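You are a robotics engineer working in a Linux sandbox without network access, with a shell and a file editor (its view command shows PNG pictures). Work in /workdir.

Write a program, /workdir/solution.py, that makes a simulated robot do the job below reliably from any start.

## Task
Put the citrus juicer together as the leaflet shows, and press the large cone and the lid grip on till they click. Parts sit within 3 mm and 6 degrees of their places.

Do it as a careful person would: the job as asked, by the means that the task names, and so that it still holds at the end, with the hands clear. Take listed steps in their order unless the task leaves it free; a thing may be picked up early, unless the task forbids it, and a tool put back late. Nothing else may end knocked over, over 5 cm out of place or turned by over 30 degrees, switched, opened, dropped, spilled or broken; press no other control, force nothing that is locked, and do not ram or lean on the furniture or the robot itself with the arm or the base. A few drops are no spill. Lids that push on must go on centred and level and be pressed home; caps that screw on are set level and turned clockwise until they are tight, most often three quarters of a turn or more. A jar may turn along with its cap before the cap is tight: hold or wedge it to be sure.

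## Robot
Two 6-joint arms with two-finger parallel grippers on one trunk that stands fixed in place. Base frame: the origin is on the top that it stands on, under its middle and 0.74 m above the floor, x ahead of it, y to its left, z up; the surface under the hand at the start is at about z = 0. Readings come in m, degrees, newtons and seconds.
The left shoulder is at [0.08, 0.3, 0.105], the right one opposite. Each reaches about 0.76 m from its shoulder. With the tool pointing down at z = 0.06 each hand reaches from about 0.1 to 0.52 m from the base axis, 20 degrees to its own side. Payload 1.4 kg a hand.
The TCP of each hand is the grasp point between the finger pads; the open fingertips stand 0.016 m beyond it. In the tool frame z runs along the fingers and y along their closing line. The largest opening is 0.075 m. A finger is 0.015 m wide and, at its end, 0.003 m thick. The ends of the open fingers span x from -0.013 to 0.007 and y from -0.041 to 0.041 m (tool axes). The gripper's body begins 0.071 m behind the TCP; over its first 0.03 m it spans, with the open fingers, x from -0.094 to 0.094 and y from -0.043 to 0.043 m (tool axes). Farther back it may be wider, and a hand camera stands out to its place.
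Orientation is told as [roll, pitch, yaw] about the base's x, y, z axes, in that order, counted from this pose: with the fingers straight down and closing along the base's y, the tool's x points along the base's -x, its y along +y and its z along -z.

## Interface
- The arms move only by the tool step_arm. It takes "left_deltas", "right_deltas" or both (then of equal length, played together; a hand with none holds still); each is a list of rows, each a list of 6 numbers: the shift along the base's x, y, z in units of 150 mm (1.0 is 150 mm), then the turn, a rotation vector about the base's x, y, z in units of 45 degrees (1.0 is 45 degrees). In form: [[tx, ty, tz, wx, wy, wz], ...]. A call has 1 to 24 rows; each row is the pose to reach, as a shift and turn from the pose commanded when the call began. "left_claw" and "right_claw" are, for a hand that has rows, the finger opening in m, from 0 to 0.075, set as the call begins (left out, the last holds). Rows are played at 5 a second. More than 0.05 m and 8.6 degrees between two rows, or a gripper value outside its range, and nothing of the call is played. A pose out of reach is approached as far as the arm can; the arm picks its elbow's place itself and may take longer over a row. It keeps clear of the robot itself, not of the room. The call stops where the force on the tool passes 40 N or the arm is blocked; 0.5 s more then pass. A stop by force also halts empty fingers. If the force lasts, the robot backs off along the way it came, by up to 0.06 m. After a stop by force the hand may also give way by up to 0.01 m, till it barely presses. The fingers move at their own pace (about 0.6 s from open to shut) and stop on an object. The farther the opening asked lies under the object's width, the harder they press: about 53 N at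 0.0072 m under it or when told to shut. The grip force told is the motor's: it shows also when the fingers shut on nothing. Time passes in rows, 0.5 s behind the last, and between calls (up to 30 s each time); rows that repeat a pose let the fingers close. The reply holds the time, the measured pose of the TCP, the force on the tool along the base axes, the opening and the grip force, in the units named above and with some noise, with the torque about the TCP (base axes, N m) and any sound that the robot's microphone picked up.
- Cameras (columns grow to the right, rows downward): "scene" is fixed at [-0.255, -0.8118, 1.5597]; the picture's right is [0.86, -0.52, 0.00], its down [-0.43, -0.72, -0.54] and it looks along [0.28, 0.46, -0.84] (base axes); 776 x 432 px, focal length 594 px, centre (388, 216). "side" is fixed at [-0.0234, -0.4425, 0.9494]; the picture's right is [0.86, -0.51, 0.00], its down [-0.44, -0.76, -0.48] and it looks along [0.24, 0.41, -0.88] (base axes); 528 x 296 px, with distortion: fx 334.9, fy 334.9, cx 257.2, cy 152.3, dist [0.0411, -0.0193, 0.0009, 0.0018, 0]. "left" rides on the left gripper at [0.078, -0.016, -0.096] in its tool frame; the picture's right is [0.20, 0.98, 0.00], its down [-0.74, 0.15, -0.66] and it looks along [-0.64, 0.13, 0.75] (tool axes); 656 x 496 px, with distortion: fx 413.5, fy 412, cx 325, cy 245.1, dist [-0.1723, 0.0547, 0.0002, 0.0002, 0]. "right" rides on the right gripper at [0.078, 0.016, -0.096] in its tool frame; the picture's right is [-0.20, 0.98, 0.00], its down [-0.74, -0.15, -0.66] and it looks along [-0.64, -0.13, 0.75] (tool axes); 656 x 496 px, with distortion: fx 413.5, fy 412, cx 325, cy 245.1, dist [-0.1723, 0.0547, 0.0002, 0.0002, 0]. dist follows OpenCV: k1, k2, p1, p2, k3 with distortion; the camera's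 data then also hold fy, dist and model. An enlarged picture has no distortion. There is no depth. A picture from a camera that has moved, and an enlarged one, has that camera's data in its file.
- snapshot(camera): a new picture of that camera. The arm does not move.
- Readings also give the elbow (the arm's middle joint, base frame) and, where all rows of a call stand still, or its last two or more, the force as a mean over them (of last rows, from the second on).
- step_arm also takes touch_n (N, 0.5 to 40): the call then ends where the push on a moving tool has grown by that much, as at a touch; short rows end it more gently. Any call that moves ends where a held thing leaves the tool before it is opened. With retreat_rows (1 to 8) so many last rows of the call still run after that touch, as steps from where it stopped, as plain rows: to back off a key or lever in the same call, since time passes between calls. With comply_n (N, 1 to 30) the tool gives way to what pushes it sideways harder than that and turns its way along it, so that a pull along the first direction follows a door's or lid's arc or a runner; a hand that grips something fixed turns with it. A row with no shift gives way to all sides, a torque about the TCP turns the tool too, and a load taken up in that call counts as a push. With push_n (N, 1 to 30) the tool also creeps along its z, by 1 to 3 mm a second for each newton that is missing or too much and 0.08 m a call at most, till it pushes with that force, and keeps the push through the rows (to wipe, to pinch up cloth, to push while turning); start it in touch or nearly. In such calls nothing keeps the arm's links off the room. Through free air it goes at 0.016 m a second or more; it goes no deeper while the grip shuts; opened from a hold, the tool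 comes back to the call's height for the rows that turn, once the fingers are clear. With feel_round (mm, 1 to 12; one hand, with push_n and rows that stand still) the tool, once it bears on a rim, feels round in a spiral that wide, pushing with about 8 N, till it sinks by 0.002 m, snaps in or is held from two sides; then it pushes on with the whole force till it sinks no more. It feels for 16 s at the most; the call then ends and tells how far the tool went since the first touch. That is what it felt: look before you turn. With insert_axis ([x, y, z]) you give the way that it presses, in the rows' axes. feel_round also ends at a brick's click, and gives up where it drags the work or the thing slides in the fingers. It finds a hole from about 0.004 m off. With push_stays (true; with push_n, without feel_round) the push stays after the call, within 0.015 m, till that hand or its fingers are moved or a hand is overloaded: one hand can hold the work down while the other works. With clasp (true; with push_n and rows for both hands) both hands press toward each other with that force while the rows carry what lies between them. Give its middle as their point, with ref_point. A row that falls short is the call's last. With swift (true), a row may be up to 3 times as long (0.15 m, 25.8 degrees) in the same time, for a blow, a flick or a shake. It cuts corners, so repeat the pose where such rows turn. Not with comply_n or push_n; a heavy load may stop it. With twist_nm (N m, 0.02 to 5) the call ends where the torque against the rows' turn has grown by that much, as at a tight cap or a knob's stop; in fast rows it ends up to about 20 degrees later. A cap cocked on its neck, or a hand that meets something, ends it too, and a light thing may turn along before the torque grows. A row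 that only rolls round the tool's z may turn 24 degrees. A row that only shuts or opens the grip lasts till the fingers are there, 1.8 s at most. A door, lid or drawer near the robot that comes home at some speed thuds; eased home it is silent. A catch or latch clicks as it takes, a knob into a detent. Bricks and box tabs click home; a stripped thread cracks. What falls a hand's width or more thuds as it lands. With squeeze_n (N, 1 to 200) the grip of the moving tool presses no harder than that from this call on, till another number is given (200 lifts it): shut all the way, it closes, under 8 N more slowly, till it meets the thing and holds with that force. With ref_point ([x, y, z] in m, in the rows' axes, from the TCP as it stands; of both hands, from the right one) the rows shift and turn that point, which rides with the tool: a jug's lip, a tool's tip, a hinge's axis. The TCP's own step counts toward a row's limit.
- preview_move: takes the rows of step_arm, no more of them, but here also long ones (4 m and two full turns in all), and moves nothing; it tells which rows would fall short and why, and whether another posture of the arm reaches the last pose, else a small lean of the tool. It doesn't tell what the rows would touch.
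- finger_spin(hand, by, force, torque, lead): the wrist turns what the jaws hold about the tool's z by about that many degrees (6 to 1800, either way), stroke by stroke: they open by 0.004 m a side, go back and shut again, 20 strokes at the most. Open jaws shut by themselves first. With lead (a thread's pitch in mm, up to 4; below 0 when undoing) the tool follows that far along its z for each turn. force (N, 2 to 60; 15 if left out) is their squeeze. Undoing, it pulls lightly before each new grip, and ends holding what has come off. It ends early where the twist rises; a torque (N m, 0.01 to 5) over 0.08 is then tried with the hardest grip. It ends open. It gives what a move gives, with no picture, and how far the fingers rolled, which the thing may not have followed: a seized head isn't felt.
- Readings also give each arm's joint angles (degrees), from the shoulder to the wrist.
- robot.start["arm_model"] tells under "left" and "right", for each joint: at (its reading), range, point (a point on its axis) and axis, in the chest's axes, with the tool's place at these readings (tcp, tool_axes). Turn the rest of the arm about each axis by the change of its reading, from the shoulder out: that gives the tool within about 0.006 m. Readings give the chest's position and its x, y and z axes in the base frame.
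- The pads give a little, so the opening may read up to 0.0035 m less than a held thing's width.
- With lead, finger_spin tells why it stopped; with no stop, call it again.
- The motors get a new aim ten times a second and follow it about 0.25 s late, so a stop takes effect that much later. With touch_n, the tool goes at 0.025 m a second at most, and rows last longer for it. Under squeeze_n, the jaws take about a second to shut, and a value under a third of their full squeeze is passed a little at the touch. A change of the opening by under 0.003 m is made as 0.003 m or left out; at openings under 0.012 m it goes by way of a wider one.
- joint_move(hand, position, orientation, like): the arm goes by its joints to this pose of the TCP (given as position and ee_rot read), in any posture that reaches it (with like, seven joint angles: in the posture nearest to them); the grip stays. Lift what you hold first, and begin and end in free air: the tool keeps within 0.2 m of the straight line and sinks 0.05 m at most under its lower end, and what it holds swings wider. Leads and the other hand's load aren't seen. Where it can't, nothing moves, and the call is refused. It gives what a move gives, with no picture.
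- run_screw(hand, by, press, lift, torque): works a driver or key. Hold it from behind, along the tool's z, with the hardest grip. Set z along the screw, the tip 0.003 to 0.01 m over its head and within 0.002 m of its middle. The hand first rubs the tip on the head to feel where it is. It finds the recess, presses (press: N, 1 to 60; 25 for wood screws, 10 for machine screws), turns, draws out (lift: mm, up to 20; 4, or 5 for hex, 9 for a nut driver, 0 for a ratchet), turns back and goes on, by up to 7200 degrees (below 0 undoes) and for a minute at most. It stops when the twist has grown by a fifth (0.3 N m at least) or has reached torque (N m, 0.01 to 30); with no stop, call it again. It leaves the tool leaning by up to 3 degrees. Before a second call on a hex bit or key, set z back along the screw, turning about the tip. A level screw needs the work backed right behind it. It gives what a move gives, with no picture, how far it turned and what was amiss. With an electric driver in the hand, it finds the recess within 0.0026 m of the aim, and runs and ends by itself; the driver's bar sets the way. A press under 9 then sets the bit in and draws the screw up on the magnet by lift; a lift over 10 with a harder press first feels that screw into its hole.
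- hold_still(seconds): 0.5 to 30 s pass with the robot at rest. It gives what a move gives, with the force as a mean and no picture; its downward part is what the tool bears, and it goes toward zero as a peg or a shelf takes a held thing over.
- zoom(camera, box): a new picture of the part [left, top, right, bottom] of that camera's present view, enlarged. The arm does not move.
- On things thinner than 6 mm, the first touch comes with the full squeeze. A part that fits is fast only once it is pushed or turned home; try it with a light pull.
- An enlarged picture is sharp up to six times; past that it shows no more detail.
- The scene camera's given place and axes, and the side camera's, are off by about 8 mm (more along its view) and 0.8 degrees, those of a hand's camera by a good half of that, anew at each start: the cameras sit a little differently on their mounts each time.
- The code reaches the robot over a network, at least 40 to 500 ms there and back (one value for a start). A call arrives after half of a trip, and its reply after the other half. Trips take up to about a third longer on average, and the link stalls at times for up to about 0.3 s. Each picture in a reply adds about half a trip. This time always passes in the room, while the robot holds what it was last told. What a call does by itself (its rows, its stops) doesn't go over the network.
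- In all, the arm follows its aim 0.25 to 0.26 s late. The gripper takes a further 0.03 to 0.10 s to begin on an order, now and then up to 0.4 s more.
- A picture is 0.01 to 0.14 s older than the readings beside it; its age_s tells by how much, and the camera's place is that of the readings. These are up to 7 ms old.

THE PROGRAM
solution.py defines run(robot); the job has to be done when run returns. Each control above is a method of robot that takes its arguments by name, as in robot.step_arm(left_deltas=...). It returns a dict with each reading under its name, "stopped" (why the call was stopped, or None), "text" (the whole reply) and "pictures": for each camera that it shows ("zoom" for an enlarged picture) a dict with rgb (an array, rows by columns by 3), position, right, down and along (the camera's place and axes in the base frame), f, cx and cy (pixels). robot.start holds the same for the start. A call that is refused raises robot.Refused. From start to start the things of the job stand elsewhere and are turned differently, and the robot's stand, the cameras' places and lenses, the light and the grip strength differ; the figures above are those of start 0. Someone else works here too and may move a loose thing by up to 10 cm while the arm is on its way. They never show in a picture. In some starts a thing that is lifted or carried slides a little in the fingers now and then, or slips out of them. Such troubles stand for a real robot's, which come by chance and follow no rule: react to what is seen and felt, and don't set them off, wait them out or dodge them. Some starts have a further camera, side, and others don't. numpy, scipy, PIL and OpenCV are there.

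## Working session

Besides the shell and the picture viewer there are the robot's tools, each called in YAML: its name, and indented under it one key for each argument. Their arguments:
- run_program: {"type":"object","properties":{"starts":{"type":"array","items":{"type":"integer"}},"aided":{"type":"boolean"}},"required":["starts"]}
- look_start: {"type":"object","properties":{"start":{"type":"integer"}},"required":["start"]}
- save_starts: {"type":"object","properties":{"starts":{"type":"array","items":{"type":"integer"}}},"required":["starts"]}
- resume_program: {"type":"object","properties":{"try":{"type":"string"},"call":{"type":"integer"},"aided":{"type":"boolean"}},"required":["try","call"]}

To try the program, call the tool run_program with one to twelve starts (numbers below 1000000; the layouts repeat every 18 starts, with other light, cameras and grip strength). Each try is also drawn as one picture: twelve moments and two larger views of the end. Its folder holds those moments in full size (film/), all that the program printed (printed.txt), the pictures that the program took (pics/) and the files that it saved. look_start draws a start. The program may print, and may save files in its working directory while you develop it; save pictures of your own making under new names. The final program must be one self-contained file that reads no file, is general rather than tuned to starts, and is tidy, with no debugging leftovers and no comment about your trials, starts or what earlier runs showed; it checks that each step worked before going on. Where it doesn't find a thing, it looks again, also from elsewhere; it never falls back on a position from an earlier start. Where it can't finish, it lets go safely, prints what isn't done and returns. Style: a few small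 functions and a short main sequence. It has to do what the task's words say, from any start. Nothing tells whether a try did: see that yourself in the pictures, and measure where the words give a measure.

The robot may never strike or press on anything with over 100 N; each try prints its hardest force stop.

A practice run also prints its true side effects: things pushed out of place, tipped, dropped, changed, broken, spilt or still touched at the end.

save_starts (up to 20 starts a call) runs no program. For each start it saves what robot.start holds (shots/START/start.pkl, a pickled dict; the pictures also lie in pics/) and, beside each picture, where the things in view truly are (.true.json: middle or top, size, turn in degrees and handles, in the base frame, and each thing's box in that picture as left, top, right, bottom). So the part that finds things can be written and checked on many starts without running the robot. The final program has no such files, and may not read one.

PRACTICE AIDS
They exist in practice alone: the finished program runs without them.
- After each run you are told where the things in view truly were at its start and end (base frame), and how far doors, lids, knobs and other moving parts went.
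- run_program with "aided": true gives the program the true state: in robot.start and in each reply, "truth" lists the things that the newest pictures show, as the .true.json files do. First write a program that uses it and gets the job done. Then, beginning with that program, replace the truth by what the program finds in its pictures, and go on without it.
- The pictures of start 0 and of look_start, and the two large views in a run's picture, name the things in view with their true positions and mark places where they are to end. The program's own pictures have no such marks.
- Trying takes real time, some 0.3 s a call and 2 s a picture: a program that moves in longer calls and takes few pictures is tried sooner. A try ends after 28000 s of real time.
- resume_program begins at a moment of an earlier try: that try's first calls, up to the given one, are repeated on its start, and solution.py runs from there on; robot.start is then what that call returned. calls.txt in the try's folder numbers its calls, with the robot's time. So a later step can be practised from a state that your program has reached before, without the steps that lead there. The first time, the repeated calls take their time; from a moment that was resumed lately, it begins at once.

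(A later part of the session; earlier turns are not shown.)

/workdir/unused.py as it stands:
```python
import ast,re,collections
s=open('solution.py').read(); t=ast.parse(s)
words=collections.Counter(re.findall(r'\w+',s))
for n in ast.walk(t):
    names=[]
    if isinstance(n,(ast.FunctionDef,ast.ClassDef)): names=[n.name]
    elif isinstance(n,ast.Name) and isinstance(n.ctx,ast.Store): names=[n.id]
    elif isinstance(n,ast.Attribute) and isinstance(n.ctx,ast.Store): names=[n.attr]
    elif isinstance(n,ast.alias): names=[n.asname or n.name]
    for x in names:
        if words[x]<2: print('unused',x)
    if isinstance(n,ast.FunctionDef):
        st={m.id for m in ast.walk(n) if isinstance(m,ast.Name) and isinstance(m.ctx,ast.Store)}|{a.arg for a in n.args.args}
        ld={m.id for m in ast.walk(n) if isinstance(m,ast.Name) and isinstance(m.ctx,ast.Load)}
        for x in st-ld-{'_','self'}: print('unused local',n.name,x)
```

```bash
cd /workdir && ls && cat mk.sh && wc -l src/*.py
```

```text
a.txt
at.sh
b.txt
cal.pkl
dev.py
devfoot.py
e1.py
e2.py
e3.py
e4.py
e5.py
e6.py
ed.py
finger.pkl
finger2.pkl
fr.py
fr2.py
gaps.py
hand.py
kin.py
lg.sh
mk.sh
mont.py
mv.py
off.py
off2.py
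part.sh
pics
rel.pkl
runs
shapes0.py
shots
show.py
sm.py
solution.py
src
src_old1
src_old2
src_old3
src_old4
src_old5
src_old6
src_old7
src_old8
src_old9
st1.py
start0
t1.py
t10.py
t11.py
t12.py
t13.py
t14.py
t15.py
t16.py
t17.py
t18.py
t19.py
t2.py
t20.py
t21.py
t3.py
t30.py
t31.py
t32.py
t32a.txt
t32b.txt
t33.py
t34.py
t35.py
t36.py
t37.py
t38.py
t39.py
t4.py
t40.py
t41.py
t42.py
t43.py
t44.py
t45.py
t46.py
t47.py
t48.py
t49.py
t5.py
t50.py
t51.py
t52.py
t53.py
t54.py
t55.py
t56.py
t57.py
t58.py
t59.py
t6.py
t60.py
t61.py
t7.py
t8.py
t9.py
tints.pkl
tr.py
u.py
unused.py
v
vis.py
x1.py
x2.py
x3.py
x4.py
x5.py
x6.py
x7.py
#!/bin/sh
# mk.sh [final]: build solution.py from src/
cd /workdir; cat src/[a-h]_*.py > solution.py; [ "$1" = final ] || cat devfoot.py $1 >> solution.py; python -m pyflakes solution.py 2>/dev/null | head; python -c "import ast;ast.parse(open('solution.py').read())"
  239 src/a_geometry.py
   71 src/b_parts.py
  180 src/c_vision.py
  206 src/d_belief.py
  226 src/e_arm.py
  287 src/f_plan.py
  187 src/g_search.py
  297 src/h_job.py
 1693 total
```

```bash
cd /workdir && ./mk.sh final && python unused.py; sed -n 1,330p solution.py
```

```text
unused run
"""Put the citrus juicer together with two arms.

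Every part is found by fitting its outline to the pictures of the hand cameras. One Kalman filter
holds the parts' poses and the errors of the arms' readings. One arm carries each part to the
juicer while the other watches from the side; the part is lined up by both cameras, lowered by
touch, and checked before the next one is fetched.
"""
import contextlib
import itertools
from collections import namedtuple

import cv2
import numpy as np
from numpy.linalg import inv, norm
from scipy.linalg import block_diag
from scipy.spatial import ConvexHull
from scipy.spatial.transform import Rotation

X, Y, Z = np.eye(3)
DEG = np.pi / 180
RANDOM = np.random.default_rng(0)


class Setback(Exception):
    """A step did not work out."""


# ---------------------------------------------------------------- geometry

def unit(v):
    return v / np.maximum(norm(v, axis=-1, keepdims=True), 1e-12)


def skew(v):
    return np.cross(np.eye(3), np.asarray(v)[..., None, :])


def pose(turn=(0, 0, 0), shift=(0, 0, 0)):
    """4 x 4 poses from rotation vectors and shifts."""
    turn, shift = np.broadcast_arrays(np.asarray(turn, float), shift)
    k, angle = skew(unit(turn)), norm(turn, axis=-1)[..., None, None]
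    at = np.zeros(turn.shape[:-1] + (4, 4))
    at[..., :3, :3] = np.eye(3) + np.sin(angle) * k + (1 - np.cos(angle)) * k @ k
    at[..., :3, 3], at[..., 3, 3] = shift, 1
    return at


def framed(axes, origin):
    """The pose with these three axes."""
    return pose(Rotation.from_matrix(np.transpose(axes)).as_rotvec(), origin)


def raised(at, height):
    return pose(shift=np.multiply.outer(height, Z)) @ at


def apply(at, points):
    return points @ at[:3, :3].T + at[:3, 3]


def change(before, after):
    """Shifts and rotation vectors that lead from poses to poses."""
    turn = after[..., :3, :3] @ before[..., :3, :3].swapaxes(-1, -2)
    turn = Rotation.from_matrix(turn.reshape(-1, 3, 3)).as_rotvec().reshape(turn.shape[:-1])
    return np.concatenate([after[..., :3, 3] - before[..., :3, 3], turn], -1)


def changed(at, step, centre=None):
    """The pose after shifts and turns about a point, by default its origin."""
    centre = at[:3, 3] if centre is None else centre
    return pose(step[..., 3:], centre + step[..., :3]) @ pose(shift=-centre) @ at


def adjoint(at):
    """Maps a small shift and turn in a frame's own axes to the world's axes and origin."""
    turn = at[:3, :3]
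    return np.block([[turn, skew(at[:3, 3]) @ turn], [np.zeros((3, 3)), turn]])


def angle_between(a, b):
    return np.arctan2(norm(np.cross(a, b)), a @ b)


def turn_between(a, b):
    return unit(np.cross(a, b)) * angle_between(a, b)


def pointing(bearing, tilt):
    """Tool poses whose fingers lean by tilt from straight down toward a bearing."""
    return pose(np.multiply.outer(bearing, Z)) @ pose(np.multiply.outer(np.pi - tilt, Y))


def eased(count):
    """Shares of a way that begin and end gently."""
    return (1 - np.cos(np.pi * np.arange(1, count + 1) / count)) / 2


def grid(*values):
    """All combinations of the values, one array for each."""
    return [a.ravel() for a in np.meshgrid(*values, indexing='ij')]


AROUND = unit(np.array([way for way in itertools.product((-1, 0, 1), repeat=3) if any(way)]))


class Solid:
    """The convex hull of some corners."""

    def __init__(self, corners):
        hull = ConvexHull(corners)
        self.corners, self.planes = corners[hull.vertices], np.unique(hull.equations.round(6), axis=0)
        shares = np.array([(i, j, 4 - i - j) for i in range(5) for j in range(5 - i)]) / 4
        self.skin = np.unique((shares @ corners[hull.simplices]).reshape(-1, 3).round(4), axis=0)
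        self.bounds = np.vstack([self.planes, np.c_[AROUND, -(corners @ AROUND.T).max(0)]])

    def gaps(self, points):
        """About how far points are from it, and never farther."""
        return (points @ self.bounds[:, :3].T + self.bounds[:, 3]).max(-1)

    def hides(self, points, eye):
        near, far = (p @ self.planes[:, :3].T + self.planes[:, 3] - .001 for p in (points, eye))
        cut = near / np.where(near == far, 1e-9, near - far)
        enter = np.where(near > 0, np.where(far < 0, cut, 2), 0).max(-1)
        return enter < np.where((far > 0) & (near <= 0), cut, 1).min(-1)


def box(*spans):
    return Solid(np.column_stack(grid(*spans)) / 1000)


class Shape:
    """A solid of revolution. outline: (radius, height, weight of that ring as an edge) in mm, from
    the bottom outward, up and inward again. lines: further edges, as (weight, chain of points).
    sure: the least share of its edges that a picture of it shows. tube: its lines are this thick."""

    def __init__(self, outline, lines=(), sure=.5, clear=False, smooth=True, tube=0, tint=None):
        outline = np.array(outline, float)
        self.rz, self.weights = outline[:, :2] / 1000, outline[:, 2]
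        self.sure, self.clear, self.smooth, self.tube, self.keyed = sure, clear, smooth, tube / 1000, bool(lines)
        self.radius, self.height = self.rz.max(0)
        self.size, self.tint = max(self.radius, self.height / 2), tint
        self.grain = np.clip(self.radius / 16, .0015, .003)
        self.normals = unit(np.diff(self.rz, axis=0)[:, ::-1] * [1, -1])
        chains = [(weight, np.array(chain) / 1000) for weight, chain in lines]
        self.lines = [(weight, a, b) for weight, chain in chains for a, b in zip(chain, chain[1:])]
        self.skin = self.surface()
        ways = np.vstack([self.ring(1, z, 12, 0)[:, :3] for z in (-3, 0, 3)])
        self.hull = Solid(self.skin[(self.skin @ ways.T).argmax(0)])
        self.envelope = np.vstack([self.ring(norm(self.skin[:, :2], axis=1).max() + .008, z, 12, 0)[:, :3]
                                   for z in (-.008, self.height + .008)])

    def surface(self):
        """Points all over the shape."""
        rz = np.vstack([np.linspace(a, b, int(norm(b - a) / .008) + 2)[:-1]
                        for a, b in zip(self.rz, self.rz[1:])])
        rings = [self.ring(r, z, int(r * 700) + 6, 0)[:, :3] for r, z in rz]
        lines = [np.linspace(a, b, 5) + way * self.tube / 2 for _, a, b in self.lines for way in (X, Y, Z, -Y, -Z)]
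        return np.vstack(lines if self.tube else rings + lines[::5])

    @staticmethod
    def ring(r, z, count, weight):
        a = np.linspace(0, 2 * np.pi, count, endpoint=False)
        c, s, one = np.cos(a), np.sin(a), np.ones(count)
        return np.c_[r * c, r * s, z * one, -s, c, 0 * one, weight * one]

    def edges(self, eye):
        """Points, directions and weights of the edges for an eye, all in the shape's frame."""
        gap = self.size / 14
        found = []
        for i, ((r, z), weight) in enumerate(zip(self.rz, self.weights)):
            ring = self.ring(r, z, int(np.clip(2 * np.pi * r / gap, 30, 80)), weight)
            if self.smooth and not self.clear and 0 < i < len(self.normals):
                sight = np.c_[unit(ring[:, :2]) @ eye[:2] - r, eye[2] - ring[:, 2]]
                ring[(sight @ self.normals[i - 1]) * (sight @ self.normals[i]) < 0, 6] = 1
            found.append(ring[ring[:, 6] > 0])
        for weight, a, b in self.straight_edges(eye):
            count = max(int(norm(b - a) / gap + .8), 2)
            along = (np.arange(count)[:, None] + .5) / count
            found.append(np.c_[a + along * (b - a), np.tile(np.r_[unit(b - a), weight], (count, 1))])
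        found = np.vstack(found)
        if not self.clear:
            found = found[~self.hides(found[:, :3], eye)]
        return found[:, :3], found[:, 3:6], found[:, 6]

    def straight_edges(self, eye):
        """Its lines, and those along which its outer faces turn away from the eye."""
        if self.tube:
            return [(weight, *(np.array([a, b]) + side * self.tube * unit(np.cross(b - a, eye - a))))
                    for weight, a, b in self.lines for side in (.5, -.5)]
        lines = list(self.lines)
        for a, b, (nr, nz) in zip(self.rz, self.rz[1:], self.normals):
            c = (nr * a[0] - nz * (eye[2] - a[1])) / max(nr * np.hypot(*eye[:2]), 1e-9)
            if self.smooth and nr > .1 and abs(c) < 1:
                for t in np.arctan2(eye[1], eye[0]) + np.array([1, -1]) * np.arccos(c):
                    lines.append((1, *(np.array([r * np.cos(t), r * np.sin(t), z]) for r, z in (a, b))))
        return lines

    def hides(self, points, eye):
        """Which of the points lie behind the solid."""
        ray = unit(eye - points)
        p = points + ray * .0012 + unit(points * [1, 1, 0]) * 5e-5
        (r0, z0), (r1, z1) = self.rz[:-1].T, self.rz[1:].T
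        z1 = np.where(z1 == z0, z0 + 1e-6, z1)
        slope = (r1 - r0) / (z1 - z0)
        r, dr = r0 + slope * (p[:, 2:] - z0), slope * ray[:, 2:]
        a = (ray[:, :2] ** 2).sum(1)[:, None] - dr * dr
        b = (ray[:, :2] * p[:, :2]).sum(1)[:, None] - r * dr
        c = (p[:, :2] ** 2).sum(1)[:, None] - r * r
        hidden = np.zeros(len(p), bool)
        with np.errstate(invalid='ignore', divide='ignore'):
            for sign in (1, -1):
                t = (-b + sign * np.sqrt(b * b - a * c)) / a
                z = p[:, 2:] + t * ray[:, 2:]
                hidden |= ((t > 0) & ((z - z0) * (z - z1) <= 0)).any(1)
        return hidden

    def middle(self, at):
        return apply(at, Z * self.height / 2)

    def sample(self, at):
        """Some sixty points of its skin."""
        return apply(at, self.skin[::len(self.skin) // 60 + 1])

    def resting(self, tilt, bearing=0.):
        """The pose in which it lies on the table, tilted toward a bearing, with its middle over the origin."""
        at = pose(Z * bearing) @ pose(Y * tilt)
        return pose(shift=-np.r_[self.middle(at)[:2], apply(at, self.skin)[:, 2].min()]) @ at

    def tilts(self):
        """The tilts other than upright at which it can lie."""
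        hull = ConvexHull(np.vstack([self.rz, self.rz * [-1, 1]]))
        centre, found = np.array([0, self.skin[:, 2].mean()]), []
        for (a, b), (nr, nz, _) in zip(hull.points[hull.simplices], hull.equations):
            side = norm(b - a)
            if nr > -1e-6 and nz > -.99 and side > .009 and -.1 < (centre - a) @ (b - a) / side ** 2 < 1.1:
                found.append(np.arctan2(abs(nr), -nz))
        return found


# ---------------------------------------------------------------- the parts and the hand (mm)

def hexagon(across, z):
    corners = np.arange(30, 391, 60) * DEG
    return np.c_[np.cos(corners), np.sin(corners), np.ones(7)] * [across / 3 ** .5, across / 3 ** .5, z]


# tints: the logarithms of red to green and of green to blue, and how far each may be off
GREEN, YELLOW, ORANGE = ((-.45, .6), (.25, .4)), ((.2, 1.2), (.17, .55)), ((.62, .85), (.2, .4))

BASE = Shape([(0, 0, 0), (73, 0, 0), (73.6, 3, 1), (74.4, 10, 1), (75, 19, 0), (68.7, 55.3, 1),
              (12.7, 55.3, 1), (12.7, 73.4, 0), (11.5, 75, .5), (0, 75, 0)])
SOCKET = Shape([(0, 0, 0), (12.7, 0, 1), (12.7, 18.1, .3), (11.5, 19.7, .5), (0, 19.7, 0)],
               lines=[(2, hexagon(13, 19.7))], sure=.35)
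SHAFT = Shape([(0, 0, 0), (6, 3, 0), (6, 105, 0), (4, 108, 0), (0, 108, 0)], smooth=False,
              lines=[(1, pair) for pair in zip(hexagon(12, 3)[:6], hexagon(12, 105))]
              + [(2, hexagon(8, 108)), (1, hexagon(12, 105)), (4, hexagon(12, 2))])
HOLDER = Shape([(0, 0, 0), (10.5, 0, 1), (10.5, 25, 1), (7.5, 25, 0), (7.5, 0, 0)])
RACKED_SHAFT = Shape([(0, 0, 0), (10.5, 0, .5), (10.5, 25, .5), (6.6, 25, 0), (6.6, 105, 0), (4, 108, .5), (0, 108, 0)])
JUG = Shape([(14.4, 0, .3), (65.9, 0, 1), (76.25, 84.5, 1), (73.85, 84.5, 1), (63.4, 3.8, 1),
             (17.2, 3.8, .5), (17.2, 53.6, 1), (14.4, 53.6, .5)], sure=.3, clear=True)
HANDLE = Shape([(0, 0, 0), (60, 84, 0)], clear=True, tube=11, sure=.3,
               lines=[(1, [(77, 0, 71), (98, 0, 71), (108, 0, 60), (103, 0, 32), (92, 0, 23), (71, 0, 23)])])
COLLAR = Shape([(7.85, 8.3, 0), (17.6, 8.3, 0), (17.6, 0, 1), (22.3, 0, 1), (22.3, 12.8, 1), (7.85, 12.8, 1),
                (7.85, 8.3, 1)], tint=GREEN)
STRAINER = Shape([(7.6, 0, 0), (61.2, 0, 1), (71.7, 14, 0), (71.7, 20.4, 0), (79.2, 20.4, 1), (79.2, 40, 1),
                  (76.2, 40, 1), (76.2, 26.4, .5), (68.6, 25, 0), (68.6, 13, .5), (58.8, 2.8, 0),
                  (7.6, 2.8, 1), (7.6, 0, 0)])
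DISC = Shape([(0, 0, 0), (54, 0, 1), (54, 2.4, 1), (16, 2.6, .5), (16, 16.5, 1), (7.7, 16.5, 1), (7.7, 0, 0)],
             tint=YELLOW)
SMALL_CONE = Shape([(0, 0, 0), (27.1, 0, 1), (27.1, 2.5, 1), (21.1, 2.5, .3), (21.1, 11.4, 0), (18.6, 24.2, 0),
                    (10.9, 38.8, 0), (3.3, 45.9, 0), (0, 45.9, 0)], tint=YELLOW)
LARGE_CONE = Shape([(0, 0, 0), (29.2, 0, 1), (29.2, 12, .3), (25.55, 28.2, 0), (15.3, 47.3, 0),
                    (2.8, 58.4, 0), (0, 58.4, 0)], tint=ORANGE)
LID = Shape([(80.5, 0, 0), (83.5, .3, 1), (83.5, 10.1, 1), (76.4, 12.9, .5), (66.2, 40.5, .5), (40, 57.6, .5),
             (15.1, 58.5, 0), (15.1, 60.8, 1), (6.7, 60.8, .5), (6.7, 74, 1), (0, 74, 0)], sure=.4, clear=True)
GRIP = Shape([(0, 13, 0), (7, 13, 0), (7, 0, 1), (12, 0, 1), (12, 5.9, .1), (15.95, 11.05, .2),
              (15.95, 21.1, 1), (0, 21.1, 0)], tint=ORANGE)

# pinch: radius, height and width of the place where it is held. gape: how much wider the fingers open.
# host: the part that it meets first. bed: the one that centres it in the end.
# entry, seat: heights of its foot over the base's foot where it meets its host and where it ends.
Design = namedtuple('Design', 'name shape pinch host bed entry seat weight gape hexagon click',
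                    defaults=(.2, .02, False, False))
STEPS = [Design('shaft', SHAFT, (0, .085, .012), 'socket', 'socket', .075, .055, hexagon=True),
         Design('jug', JUG, (0, .043, .0344), 'shaft', 'base', .163, .0553, weight=2.5),
         Design('collar', COLLAR, (0, .009, .045), 'shaft', 'jug', .1565, .1022),
         Design('strainer', STRAINER, (.078, .035, .003), 'shaft', 'base', .163, .1195, weight=1),
         Design('pulp disc', DISC, (0, .0116, .032), 'shaft', 'strainer', .163, .1232),
         Design('small cone', SMALL_CONE, (0, .0125, .042), 'shaft', 'pulp disc', .163, .1394, gape=.009,
                hexagon=True),
         Design('large cone', LARGE_CONE, (0, .009, .059), 'small cone', 'small cone', .185, .1433, click=True),
         Design('lid', LID, (0, .071, .0134), 'strainer', 'strainer', .1595, .1525, weight=1, gape=.011),
         Design('lid grip', GRIP, (0, .0165, .0323), 'lid', 'lid', .2265, .2135, click=True)]

FINGER_EDGE = np.array([(6.5, 18.3, -38), (6.2, 7.55, -11.7), (5.9, 2.8, 15.7), (5.5, .2, 16), (-5.4, .2, 15.9),
                        (-18.2, .2, 1.5), (-50, 2.2, -35)])
OPEN_FINGERS = Shape([(0, -20, 0), (20, 0, 0)], clear=True, smooth=False,
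                     lines=[(1, (FINGER_EDGE + [0, 37.5, 0]) * [1, side, 1]) for side in (1, -1)])
FINGER = np.array([(6, 0, 16), (6, 3, 16), (-6, 0, 16), (-6, 3, 16), (8, 26, -52), (-92, 0, -47),
                   (-92, 27, -47), (8, 0, -71), (8, 27, -71), (-92, 0, -71), (-92, 27, -71)]) / 1000
FINGERS = [Solid(FINGER * [1, side, 1]) for side in (1, -1)]
HAND = [box((-94, 10), (-50, 50), (-101, -66)), box((-80, -8), (-35, 35), (-200, -100))]
CAMERA = box((-15, 15), (-15, 15), (-22, 6))
LINK = box((-32, 32), (-32, 32), (-32, 32))
POST = Shape([(0, 0, 0), (50, 0, 0), (30, 100, 0), (30, 500, 0)])
SHOULDER = Shape([(0, 0, 0), (55, 0, 0), (55, 150, 0), (45, 280, 0)])
PAD = .011
WIDEST = .075


# ---------------------------------------------------------------- fitting shapes to pictures

Edges = namedtuple('Edges', 'points uv normal weight pull')
Fit = namedtuple('Fit', 'score at cov edges')


class View:
    """A pinhole camera, the things that may stand in its way, and perhaps its picture."""

    def __init__(self, at, f, centre, size, rgb=None):
        self.at, self.f, self.centre, self.size, self.rgb = at, f, np.array(centre), np.array(size), rgb
        self.blockers, self.maps = [], {}
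        if rgb is not None:
            self.smooth = cv2.GaussianBlur(rgb.astype(np.float32), (0, 0), 1.)

    def project(self, points):
        local = apply(inv(self.at), points)
        return self.centre + self.f * local[..., :2] / np.maximum(local[..., 2:], .001)

    def depth(self, point):
```

```bash
cd /workdir && sed -n 330,720p solution.py
```

```text
    def depth(self, point):
        return (point - self.at[:3, 3]) @ self.at[:3, 2]

    def along(self, shape, at, across, deep):
        """Covariance of a pose that is known within across, but within deep along the line of sight."""
        ray = unit(shape.middle(at) - self.at[:3, 3])
        return loose(across, 6 * DEG) + block_diag(np.outer(ray, ray) * deep ** 2, np.zeros((3, 3)))

    def frames(self, points, margin=0.):
        """Which points lie within the picture, or within a margin of it."""
        slack = margin * self.f / np.maximum(self.depth(points), .1)[:, None]
        return (abs(self.project(points) - self.size / 2) < self.size / 2 - 4 + slack).all(1)

    def shows(self, points):
        free = self.frames(points)
        for solid, at in self.blockers:
            back = inv(at)
            free[free] = ~solid.hides(apply(back, points[free]), apply(back, self.at[:3, 3]))
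        return free

    def sample(self, uv):
        return cv2.remap(self.smooth, uv.astype(np.float32), None, cv2.INTER_LINEAR,
                         borderMode=cv2.BORDER_REPLICATE)

    def edges(self, shape, at):
        """The edges of a shape that the view shows. pull: how far each moves along its normal
        for a shift and a turn of the shape about its middle."""
        points, ways, weights = shape.edges(apply(inv(at), self.at[:3, 3]))
        points, ways = apply(at, points), ways @ at[:3, :3].T
        free = self.shows(points)
        points, ways, weights = points[free], ways[free], weights[free]
        uv = self.project(points)
        tangent = (self.project(points + 1e-5 * ways) - uv) / 1e-5
        normal = unit(tangent[:, ::-1] * [1, -1])
        pull = np.stack([((self.project(points + 1e-5 * e) - uv) * normal).sum(1) / 1e-5 for e in (X, Y, Z)], 1)
        weights = weights * np.minimum(1, 2 * norm(tangent, axis=1) / norm(pull, axis=1))
        return Edges(points, uv, normal, weights, np.c_[pull, np.cross(points - shape.middle(at), pull)])

    def edge_maps(self, scale):
        """For twelve directions, where an edge across that direction stands out in the picture, shrunk by scale."""
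        if scale not in self.maps:
            small = cv2.resize(self.smooth, None, fx=scale, fy=scale, interpolation=cv2.INTER_AREA)
            gx, gy = (cv2.Sobel(small, cv2.CV_32F, i, 1 - i) / 8 for i in (1, 0))
            total = (gx * gx + gy * gy).sum(2)
            strength = total / (total + (small.mean(2) + 20) / 16)
            ways = [np.float32(((gx * np.cos(a) + gy * np.sin(a)) ** 2).sum(2) / (total + 1e-6)) ** 8 * strength
                    for a in np.arange(12) * 15 * DEG]
            self.maps[scale] = np.pad([cv2.GaussianBlur(way, (0, 0), 1) - cv2.GaussianBlur(way, (0, 0), 3)
                                       for way in ways], ((0, 0), (1, 1), (1, 1)))
        return self.maps[scale]

    def matches(self, shape, at, shifts):
        """Roughly how well the shape's edges match the picture at each shift from a pose."""
        edges, depth = self.edges(shape, at), self.depth(shape.middle(at))
        if edges.weight.sum() < 10 or depth < .05:
            return np.zeros(len(shifts))
        scale = min(1., 2 ** (np.round(2 * np.log2(depth / (self.f * shape.grain))) / 2))
        maps, every = self.edge_maps(scale), slice(None, None, len(edges.uv) // 120 + 1)
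        uv = (self.project(edges.points[every] + shifts[:, None]) + .5) * scale + 1
        u, v = np.clip(uv, 0, np.array(maps.shape[:0:-1]) - 1).astype(int).transpose(2, 0, 1)
        way = np.round(np.arctan2(*edges.normal[every].T[::-1]) / (15 * DEG)).astype(int) % 12
        return maps[way, v, u] @ edges.weight[every] / edges.weight[every].sum()

    def tinted(self, shape, uv, own=None):
        """How near the picture's colour at these pixels is to the shape's, from 0 to 1. Red at its limit
        may truly be more, and the pixels taken for the shape's own tell of a slight colour cast."""
        if shape.tint is None:
            return np.ones(uv.shape[:-1])
        rgb = self.sample(uv)
        off = -np.diff(np.log(rgb + 8)) - shape.tint[0]
        off[..., 0] -= (rgb[..., 0] > 240) * off[..., 0].clip(-.35, 0)
        off /= shape.tint[1]
        if own is not None and own.any():
            off -= np.median(off[own], 0).clip(-.3, .3)
        return np.exp(-.5 * (off ** 2).sum(-1) ** 2)

    def overlap(self, shape, at):
        """How well a shape's silhouette and the patch of its colour cover each other, from 0 to 1."""
        if shape.tint is None:
            return 1.
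        outline = self.project(apply(at, shape.skin))
        spread = np.linspace(-.65, .65, 50) * np.ptp(outline, axis=0).max()
        uv = (outline.min(0) + outline.max(0)) / 2 + np.column_stack(grid(spread, spread))
        inside = (np.c_[uv, np.ones(len(uv))] @ ConvexHull(outline).equations.T).max(1) < 0
        colour = self.tinted(shape, uv[None], inside[None])[0] > .4
        return (inside & colour).sum() / (inside | colour).sum()


def edge_peaks(view, uv, normal, reach, count):
    """Offsets along the normals and strengths (0 to 1) of the picture's edges near each pixel."""
    offsets = np.arange(-reach - 2, reach + 3.)
    tangent = normal[:, ::-1] * [1, -1]
    line = uv[:, None] + offsets[:, None] * normal[:, None]
    strips = np.stack([view.sample(line + k * tangent[:, None]) for k in (-3, -1, 1, 3)])
    level = np.sqrt(strips.mean((0, 3))[:, 1:-1] + 20) / 12
    rise = norm((strips[:, :, 2:] - strips[:, :, :-2]).mean(0), axis=2) / 2 / level
    drift = norm((strips[2:] - strips[:2]).mean(0)[:, 1:-1], axis=2) / 4 / level
    left, mid, right = rise[:, :-2], rise[:, 1:-1], rise[:, 2:]
    peak = (mid >= left) & (mid > right) & (mid > 2 * drift[:, 1:-1])
    where = offsets[2:-2] + .5 * (left - right) / np.minimum(left - 2 * mid + right, -1e-6)
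    strength = peak * (mid ** 2 / (mid ** 2 + 4) + .02 * np.log1p(mid)) / 1.08
    best = np.argsort(-strength, axis=1)[:, :count]
    return np.take_along_axis(where, best, 1), np.take_along_axis(strength, best, 1)


def agreement(moves, where, strength, width):
    """For trial moves of the edge points: the support by the best edge of the picture, and its offset."""
    support = strength * np.exp(-.5 * ((where - moves[..., None]) / width) ** 2)
    best = support.argmax(-1)[..., None]
    return support.max(-1), np.take_along_axis(np.broadcast_to(where, support.shape), best, -1)[..., 0]


def fit(view, shape, guess, doubt):
    """Fit a shape's edges to a view, from a guess with this covariance of shift and turn.
    The score is the share of the edges that were found."""
    root = np.linalg.cholesky(doubt)
    at, done, fine = guess, np.zeros(6), max(.8, view.f / 2500)
    for trials, scale in ((120, 1), (40, .3), (1, 0), (1, 0)):
        _, uv, normal, weight, pull = view.edges(shape, at)
        if weight.sum() < 10:
            return Fit(0, guess, doubt, 0)
        pull = pull @ root
        play = np.percentile(norm(pull, axis=1), 80) * scale
        where, strength = edge_peaks(view, uv, normal, int(np.clip(2.5 * play, 4, 90)), 8 if scale else 3)
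        steps = RANDOM.normal(size=(trials, 6)) * scale * (np.arange(trials) > 0)[:, None]
        for width in np.geomspace(max(play / 3, 1.5 * fine), fine, 7):
            support, offset = agreement(steps @ pull.T, where, strength, width)
            w = support * weight / (3 * width) ** 2
            info = (w[:, None] * pull.T) @ pull + np.eye(6)
            steps = np.linalg.solve(info, ((w * offset) @ pull - done)[..., None])[..., 0]
        score = agreement(steps @ pull.T, where, strength, 1.3 * fine)[0] @ weight / weight.sum()
        best = np.argmax(score - .004 * ((steps + done) ** 2).sum(1))
        at, done = changed(at, root @ steps[best], shape.middle(at)), done + steps[best]
    return Fit(score[best], at, root @ inv(info[best]) @ root.T, weight.sum())


def peaks(scores, places, apart, count):
    """The indices of the best scores whose places lie well apart."""
    scores, found = scores.copy(), []
    while len(found) < count and scores.max() > 0:
        found.append(scores.argmax())
        scores[norm(places - places[found[-1]], axis=1) < apart] = 0
    return found


def likely_shifts(view, shape, guess, reach, plane):
    """Three poses, shifted along two axes by up to reach, at which the shape's edges match best."""
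    steps = np.arange(-reach, reach, 1.2 * shape.grain)
    shifts = np.column_stack(grid(steps, steps)) @ plane
    return [pose(shift=shifts[i]) @ guess for i in peaks(view.matches(shape, guess, shifts), shifts, .008, 3)]


def loose(shift, turn):
    """Covariance of a pose that is known this well."""
    return np.diag(np.r_[[shift] * 3, [turn] * 3] ** 2)


def best_fit(fits):
    return max(fits, key=lambda found: found.score)


# ---------------------------------------------------------------- what is known

class Belief:
    """A Kalman filter over the errors of all poses. An owner's sway is the Jacobian of its pose."""

    def __init__(self):
        self.cov, self.owners = np.zeros((0, 0)), []

    def enrol(self, owner, spread):
        owner.slots = len(self.cov) + np.arange(len(spread))
        self.cov = block_diag(self.cov, np.diag(np.square(spread)))
        self.owners.append(owner)

    def widen(self, slots, spread, keep=1.):
        self.cov[slots] *= keep
        self.cov[:, slots] *= keep
        self.cov[slots, slots] += np.square(spread)

    def surprise(self, jacobian, miss, noise):
        return miss @ np.linalg.solve(jacobian @ self.cov @ jacobian.T + noise, miss)

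    def update(self, jacobian, miss, noise):
        total = jacobian @ self.cov @ jacobian.T + noise
        gain = np.linalg.solve(total, jacobian @ self.cov).T
        self.cov -= gain @ total @ gain.T
        self.cov = (self.cov + self.cov.T) / 2
        for owner in self.owners:
            owner.correct(gain[owner.slots] @ miss)


class Placed:
    """Something whose pose is known relative to its carrier: an arm, a part, or None for the table."""

    def __init__(self, belief, spread, carrier=None, local=None):
        self.belief, self.carrier, self.local = belief, carrier, local
        belief.enrol(self, spread)

    def place(self):
        return self.carrier.place() @ self.local if self.carrier else self.local

    def sway(self):
        sway = self.carrier.sway() if self.carrier else np.zeros((6, len(self.belief.cov)))
        sway[:, self.slots] += adjoint(self.place())
        return sway

    def correct(self, step):
        if self.local is not None:
            self.local = self.local @ pose(step[3:], step[:3])

    def put(self, at):
        self.local = inv(self.carrier.place()) @ at if self.carrier else at


class Part(Placed):
    """A shape, and what is known of its pose."""

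    def __init__(self, belief, name, shape, design=None, carrier=None, local=None):
        super().__init__(belief, np.full(6, 2e-4), carrier, local)
        self.name, self.shape, self.design = name, shape, design
        self.trust, self.clicked, self.last_seen = 0., False, None

    @property
    def known(self):
        return self.local is not None and (not isinstance(self.carrier, Part) or self.carrier.known)

    def middle(self):
        return self.shape.middle(self.place())

    def sample(self):
        return self.shape.sample(self.place())

    def forget(self):
        self.last_seen, self.carrier, self.local = self.place(), None, None

    def unsettle(self, shift, turn, keep=1.):
        self.belief.widen(self.slots, [shift] * 3 + [turn] * 3, keep)

    def hand_to(self, carrier):
        """From now on it moves with another carrier."""
        at, before = self.place(), self.sway()
        self.carrier = carrier
        self.put(at)
        transfer = np.eye(len(self.belief.cov))
        transfer[self.slots] += adjoint(inv(at)) @ (before - self.sway())
        self.belief.cov = transfer @ self.belief.cov @ transfer.T

    def lies_at(self, height, give, level=None):
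        """Tell the belief how high its lowest point is, within give, and that it is upright within level."""
        at = self.place()
        jacobian = (adjoint(pose(shift=-at[:3, 3])) @ self.sway())[2:5]
        miss = np.r_[height - apply(at, self.shape.skin)[:, 2].min(), turn_between(at[:3, 2], Z)[:2]]
        self.belief.update(jacobian, miss, np.diag([give, level or 99, level or 99]) ** 2)


def camera_pose(picture):
    return framed([picture[axis] for axis in ('right', 'down', 'along')], picture['position'])


class Eye(Placed):
    """A camera, on an arm or fixed in the room."""

    def __init__(self, cell, name, arm=None):
        super().__init__(cell.belief, np.array([.008, .008, .012, .014, .014, .014]) * (.57 if arm else 1), arm)
        self.cell, self.name, self.lens = cell, name, cell.robot.start['pictures'][name]
        self.size = np.array(self.lens['rgb'].shape[1::-1])
        self.put(camera_pose(self.lens))
        self.as_read = self.local

    def picture(self, points=None):
        """A picture without distortion, enlarged to these points."""
        low, high = np.zeros(2), self.size
        if points is not None:
            local = apply(inv(self.place()), points)
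            ray = np.clip(local[:, :2] / np.maximum(local[:, 2:], .01), -1, 1)
            r2, (k1, k2) = (ray ** 2).sum(1, keepdims=True), self.lens.get('dist', (0, 0))[:2]
            uv = ray * (1 + k1 * r2 + k2 * r2 ** 2) * self.lens['f'] + [self.lens['cx'], self.lens['cy']]
            half = self.size / 2 * np.clip((np.ptp(uv, axis=0) / self.size).max(), 1 / 6, 1)
            centre = np.clip((uv.min(0) + uv.max(0)) / 2, half, self.size - half)
            low, high = centre - half, centre + half
        shot = self.cell.call('zoom', camera=self.name, box=[int(v) for v in (*low, *high)])['pictures']['zoom']
        if self.carrier:
            self.carrier.note(camera_pose(shot) @ inv(self.as_read), self.carrier.joints)
        return View(self.place(), shot['f'], (shot['cx'] - .5, shot['cy'] - .5), shot['rgb'].shape[1::-1], shot['rgb'])

    def aim(self, view, part):
        """Bring a view's pose and blockers up to date for a look at a part."""
        view.at, view.blockers = self.place(), self.cell.blockers(self, part)

    def jacobian(self, part):
        """How the errors shift and turn a part as this camera sees it."""
        return adjoint(pose(shift=-part.middle())) @ (part.sway() - self.sway())

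    def doubt(self, part):
        jacobian = self.jacobian(part)
        return jacobian @ self.belief.cov @ jacobian.T

    def surround(self, part, margin):
        """Points around all the room that a part may take up."""
        margin += 2.5 * np.sqrt(np.diag(self.doubt(part))[:3].max())
        ways = np.vstack([np.eye(3), -np.eye(3)]) * margin
        return (apply(part.place(), part.shape.hull.corners)[:, None] + ways).reshape(-1, 3)

    def look(self, *parts, reach=0.):
        """Measure parts in one close picture. The last is sought within reach of where it is expected.
        Tells whether the picture shows that one."""
        view = self.picture(np.vstack([self.surround(part, .004 + reach * .7) for part in parts]))
        for part in parts[:-1]:
            self.measure(view, part)
        return self.measure(view, parts[-1], reach)

    def finds(self, part):
        """Look for a part where it is expected, and then as far as someone may have moved it."""
        return self.look(part, reach=.02) or self.look(part, reach=.11)

    def measure(self, view, part, reach=0.):
        self.aim(view, part)
        shape, guess, doubt = part.shape, part.place(), 3 * self.doubt(part) + loose(.001, DEG)
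        spread = np.sqrt(np.diag(doubt)[:3].max())
        found = fit(view, shape, guess, doubt)
        if spread > .008 or (reach and found.score < shape.sure + .15):
            plane = view.at[:3, :2].T if isinstance(part.carrier, Arm) else np.array([X, Y])
            guesses = likely_shifts(view, shape, guess, min(max(reach, 1.5 * spread), .11), plane)
            fits = [fit(view, shape, at, view.along(shape, at, .006, max(spread, reach / 6))) for at in guesses]
            found = best_fit([found] + [far for far in fits if far.score > found.score + .04])
        coloured = part.carrier is not None or not found.score or view.overlap(shape, found.at) > .3
        return coloured and self.absorb(part, found, sought=reach > 0)

    def absorb(self, part, found, sought=True):
        """Let a fit correct the belief, if it is good enough to be the part. A part of the juicer
        is taken to be far from its place only if it was sought, and then the whole juicer is."""
        if found.score < .8 * part.shape.sure:
            return False
        middle = part.shape.middle(found.at)
        miss = np.r_[middle - part.middle(), change(part.place(), found.at)[3:]]
        ray = middle - self.place()[:3, 3]
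        deep = .007 * ray + .002 * unit(ray) * (part.design is not None)
        noise = found.cov + loose(2.5e-4, .4 * DEG) + block_diag(np.outer(deep, deep), np.zeros((3, 3)))
        if not part.shape.keyed:
            noise[3:, 3:] += np.outer(found.at[:3, 2], found.at[:3, 2])
        if self.belief.surprise(self.jacobian(part), miss, noise) > 20:
            shift, turn, base = norm(miss[:3]), norm(miss[3:]), self.cell.base
            if part not in (*self.cell.stack, self.cell.socket):
                part.unsettle(shift, turn)
            elif sought:
                self.belief.widen(base.slots[[0, 1, 5]], [shift, shift, turn])
                if part.design:
                    part.unsettle(.002, 2 * DEG)
            else:
                return False
        self.belief.update(self.jacobian(part), miss, noise)
        return True

    def find_turn(self, part, period):
        """Find how a part is turned about its axis."""
        view = self.picture(apply(part.place(), part.shape.envelope))
        self.aim(view, part)
        doubt, axis = 3 * self.doubt(part) + loose(.001, DEG), part.place()[:3, 2]
        doubt[3:, 3:] += np.outer(axis, axis) * (5 * DEG) ** 2
        found = best_fit(fit(view, part.shape, part.place() @ pose(Z * turn), doubt)
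                         for turn in np.arange(0, period, 10 * DEG))
        if found.score >= part.shape.sure:
            part.local = part.local @ pose(Z * change(np.eye(4), inv(part.place()) @ found.at)[5])
            self.belief.widen(part.slots[5:], .2, 0)
        return self.absorb(part, found)


# ---------------------------------------------------------------- the arms

JOINTS = [0, 1, 3, 4, 5, 6]
NOD, FLEX = ([1], [2]), ([3, 4], [0, 1])  # the shoulder for height, the wrist for the two ways across
FRICTION = np.array([.25, .85, .75, .7, .5, .5]) * DEG
STIFFNESS = np.array([80, 80, 80, 10, 10, 10])
SLACK = np.array([.12, .12, .15, .25, .25, .25]) * DEG
ELBOW_STRAIGHT = 20 * DEG


class Chain:
    """The kinematics of an arm as its readings have them."""

    def __init__(self, start, side):
        model, chest = start['arm_model'][side], framed(start['chest axes'], start['chest position'])
        self.zero, self.limits = np.radians(model['at'])[JOINTS], np.radians(model['range'])[JOINTS]
        self.limits[2, 0] = ELBOW_STRAIGHT
        self.points = apply(chest, np.array(model['point'])[JOINTS])
        self.axes = unit(np.array(model['axis'])[JOINTS]) @ chest[:3, :3].T
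        self.tool = chest @ framed(model['tool_axes'], model['tcp'])
        self.screws = np.zeros((6, 4, 4))
        self.screws[:, :3, :3], self.screws[:, :3, 3] = skew(self.axes), np.cross(self.points, self.axes)

    def forward(self, joints):
```

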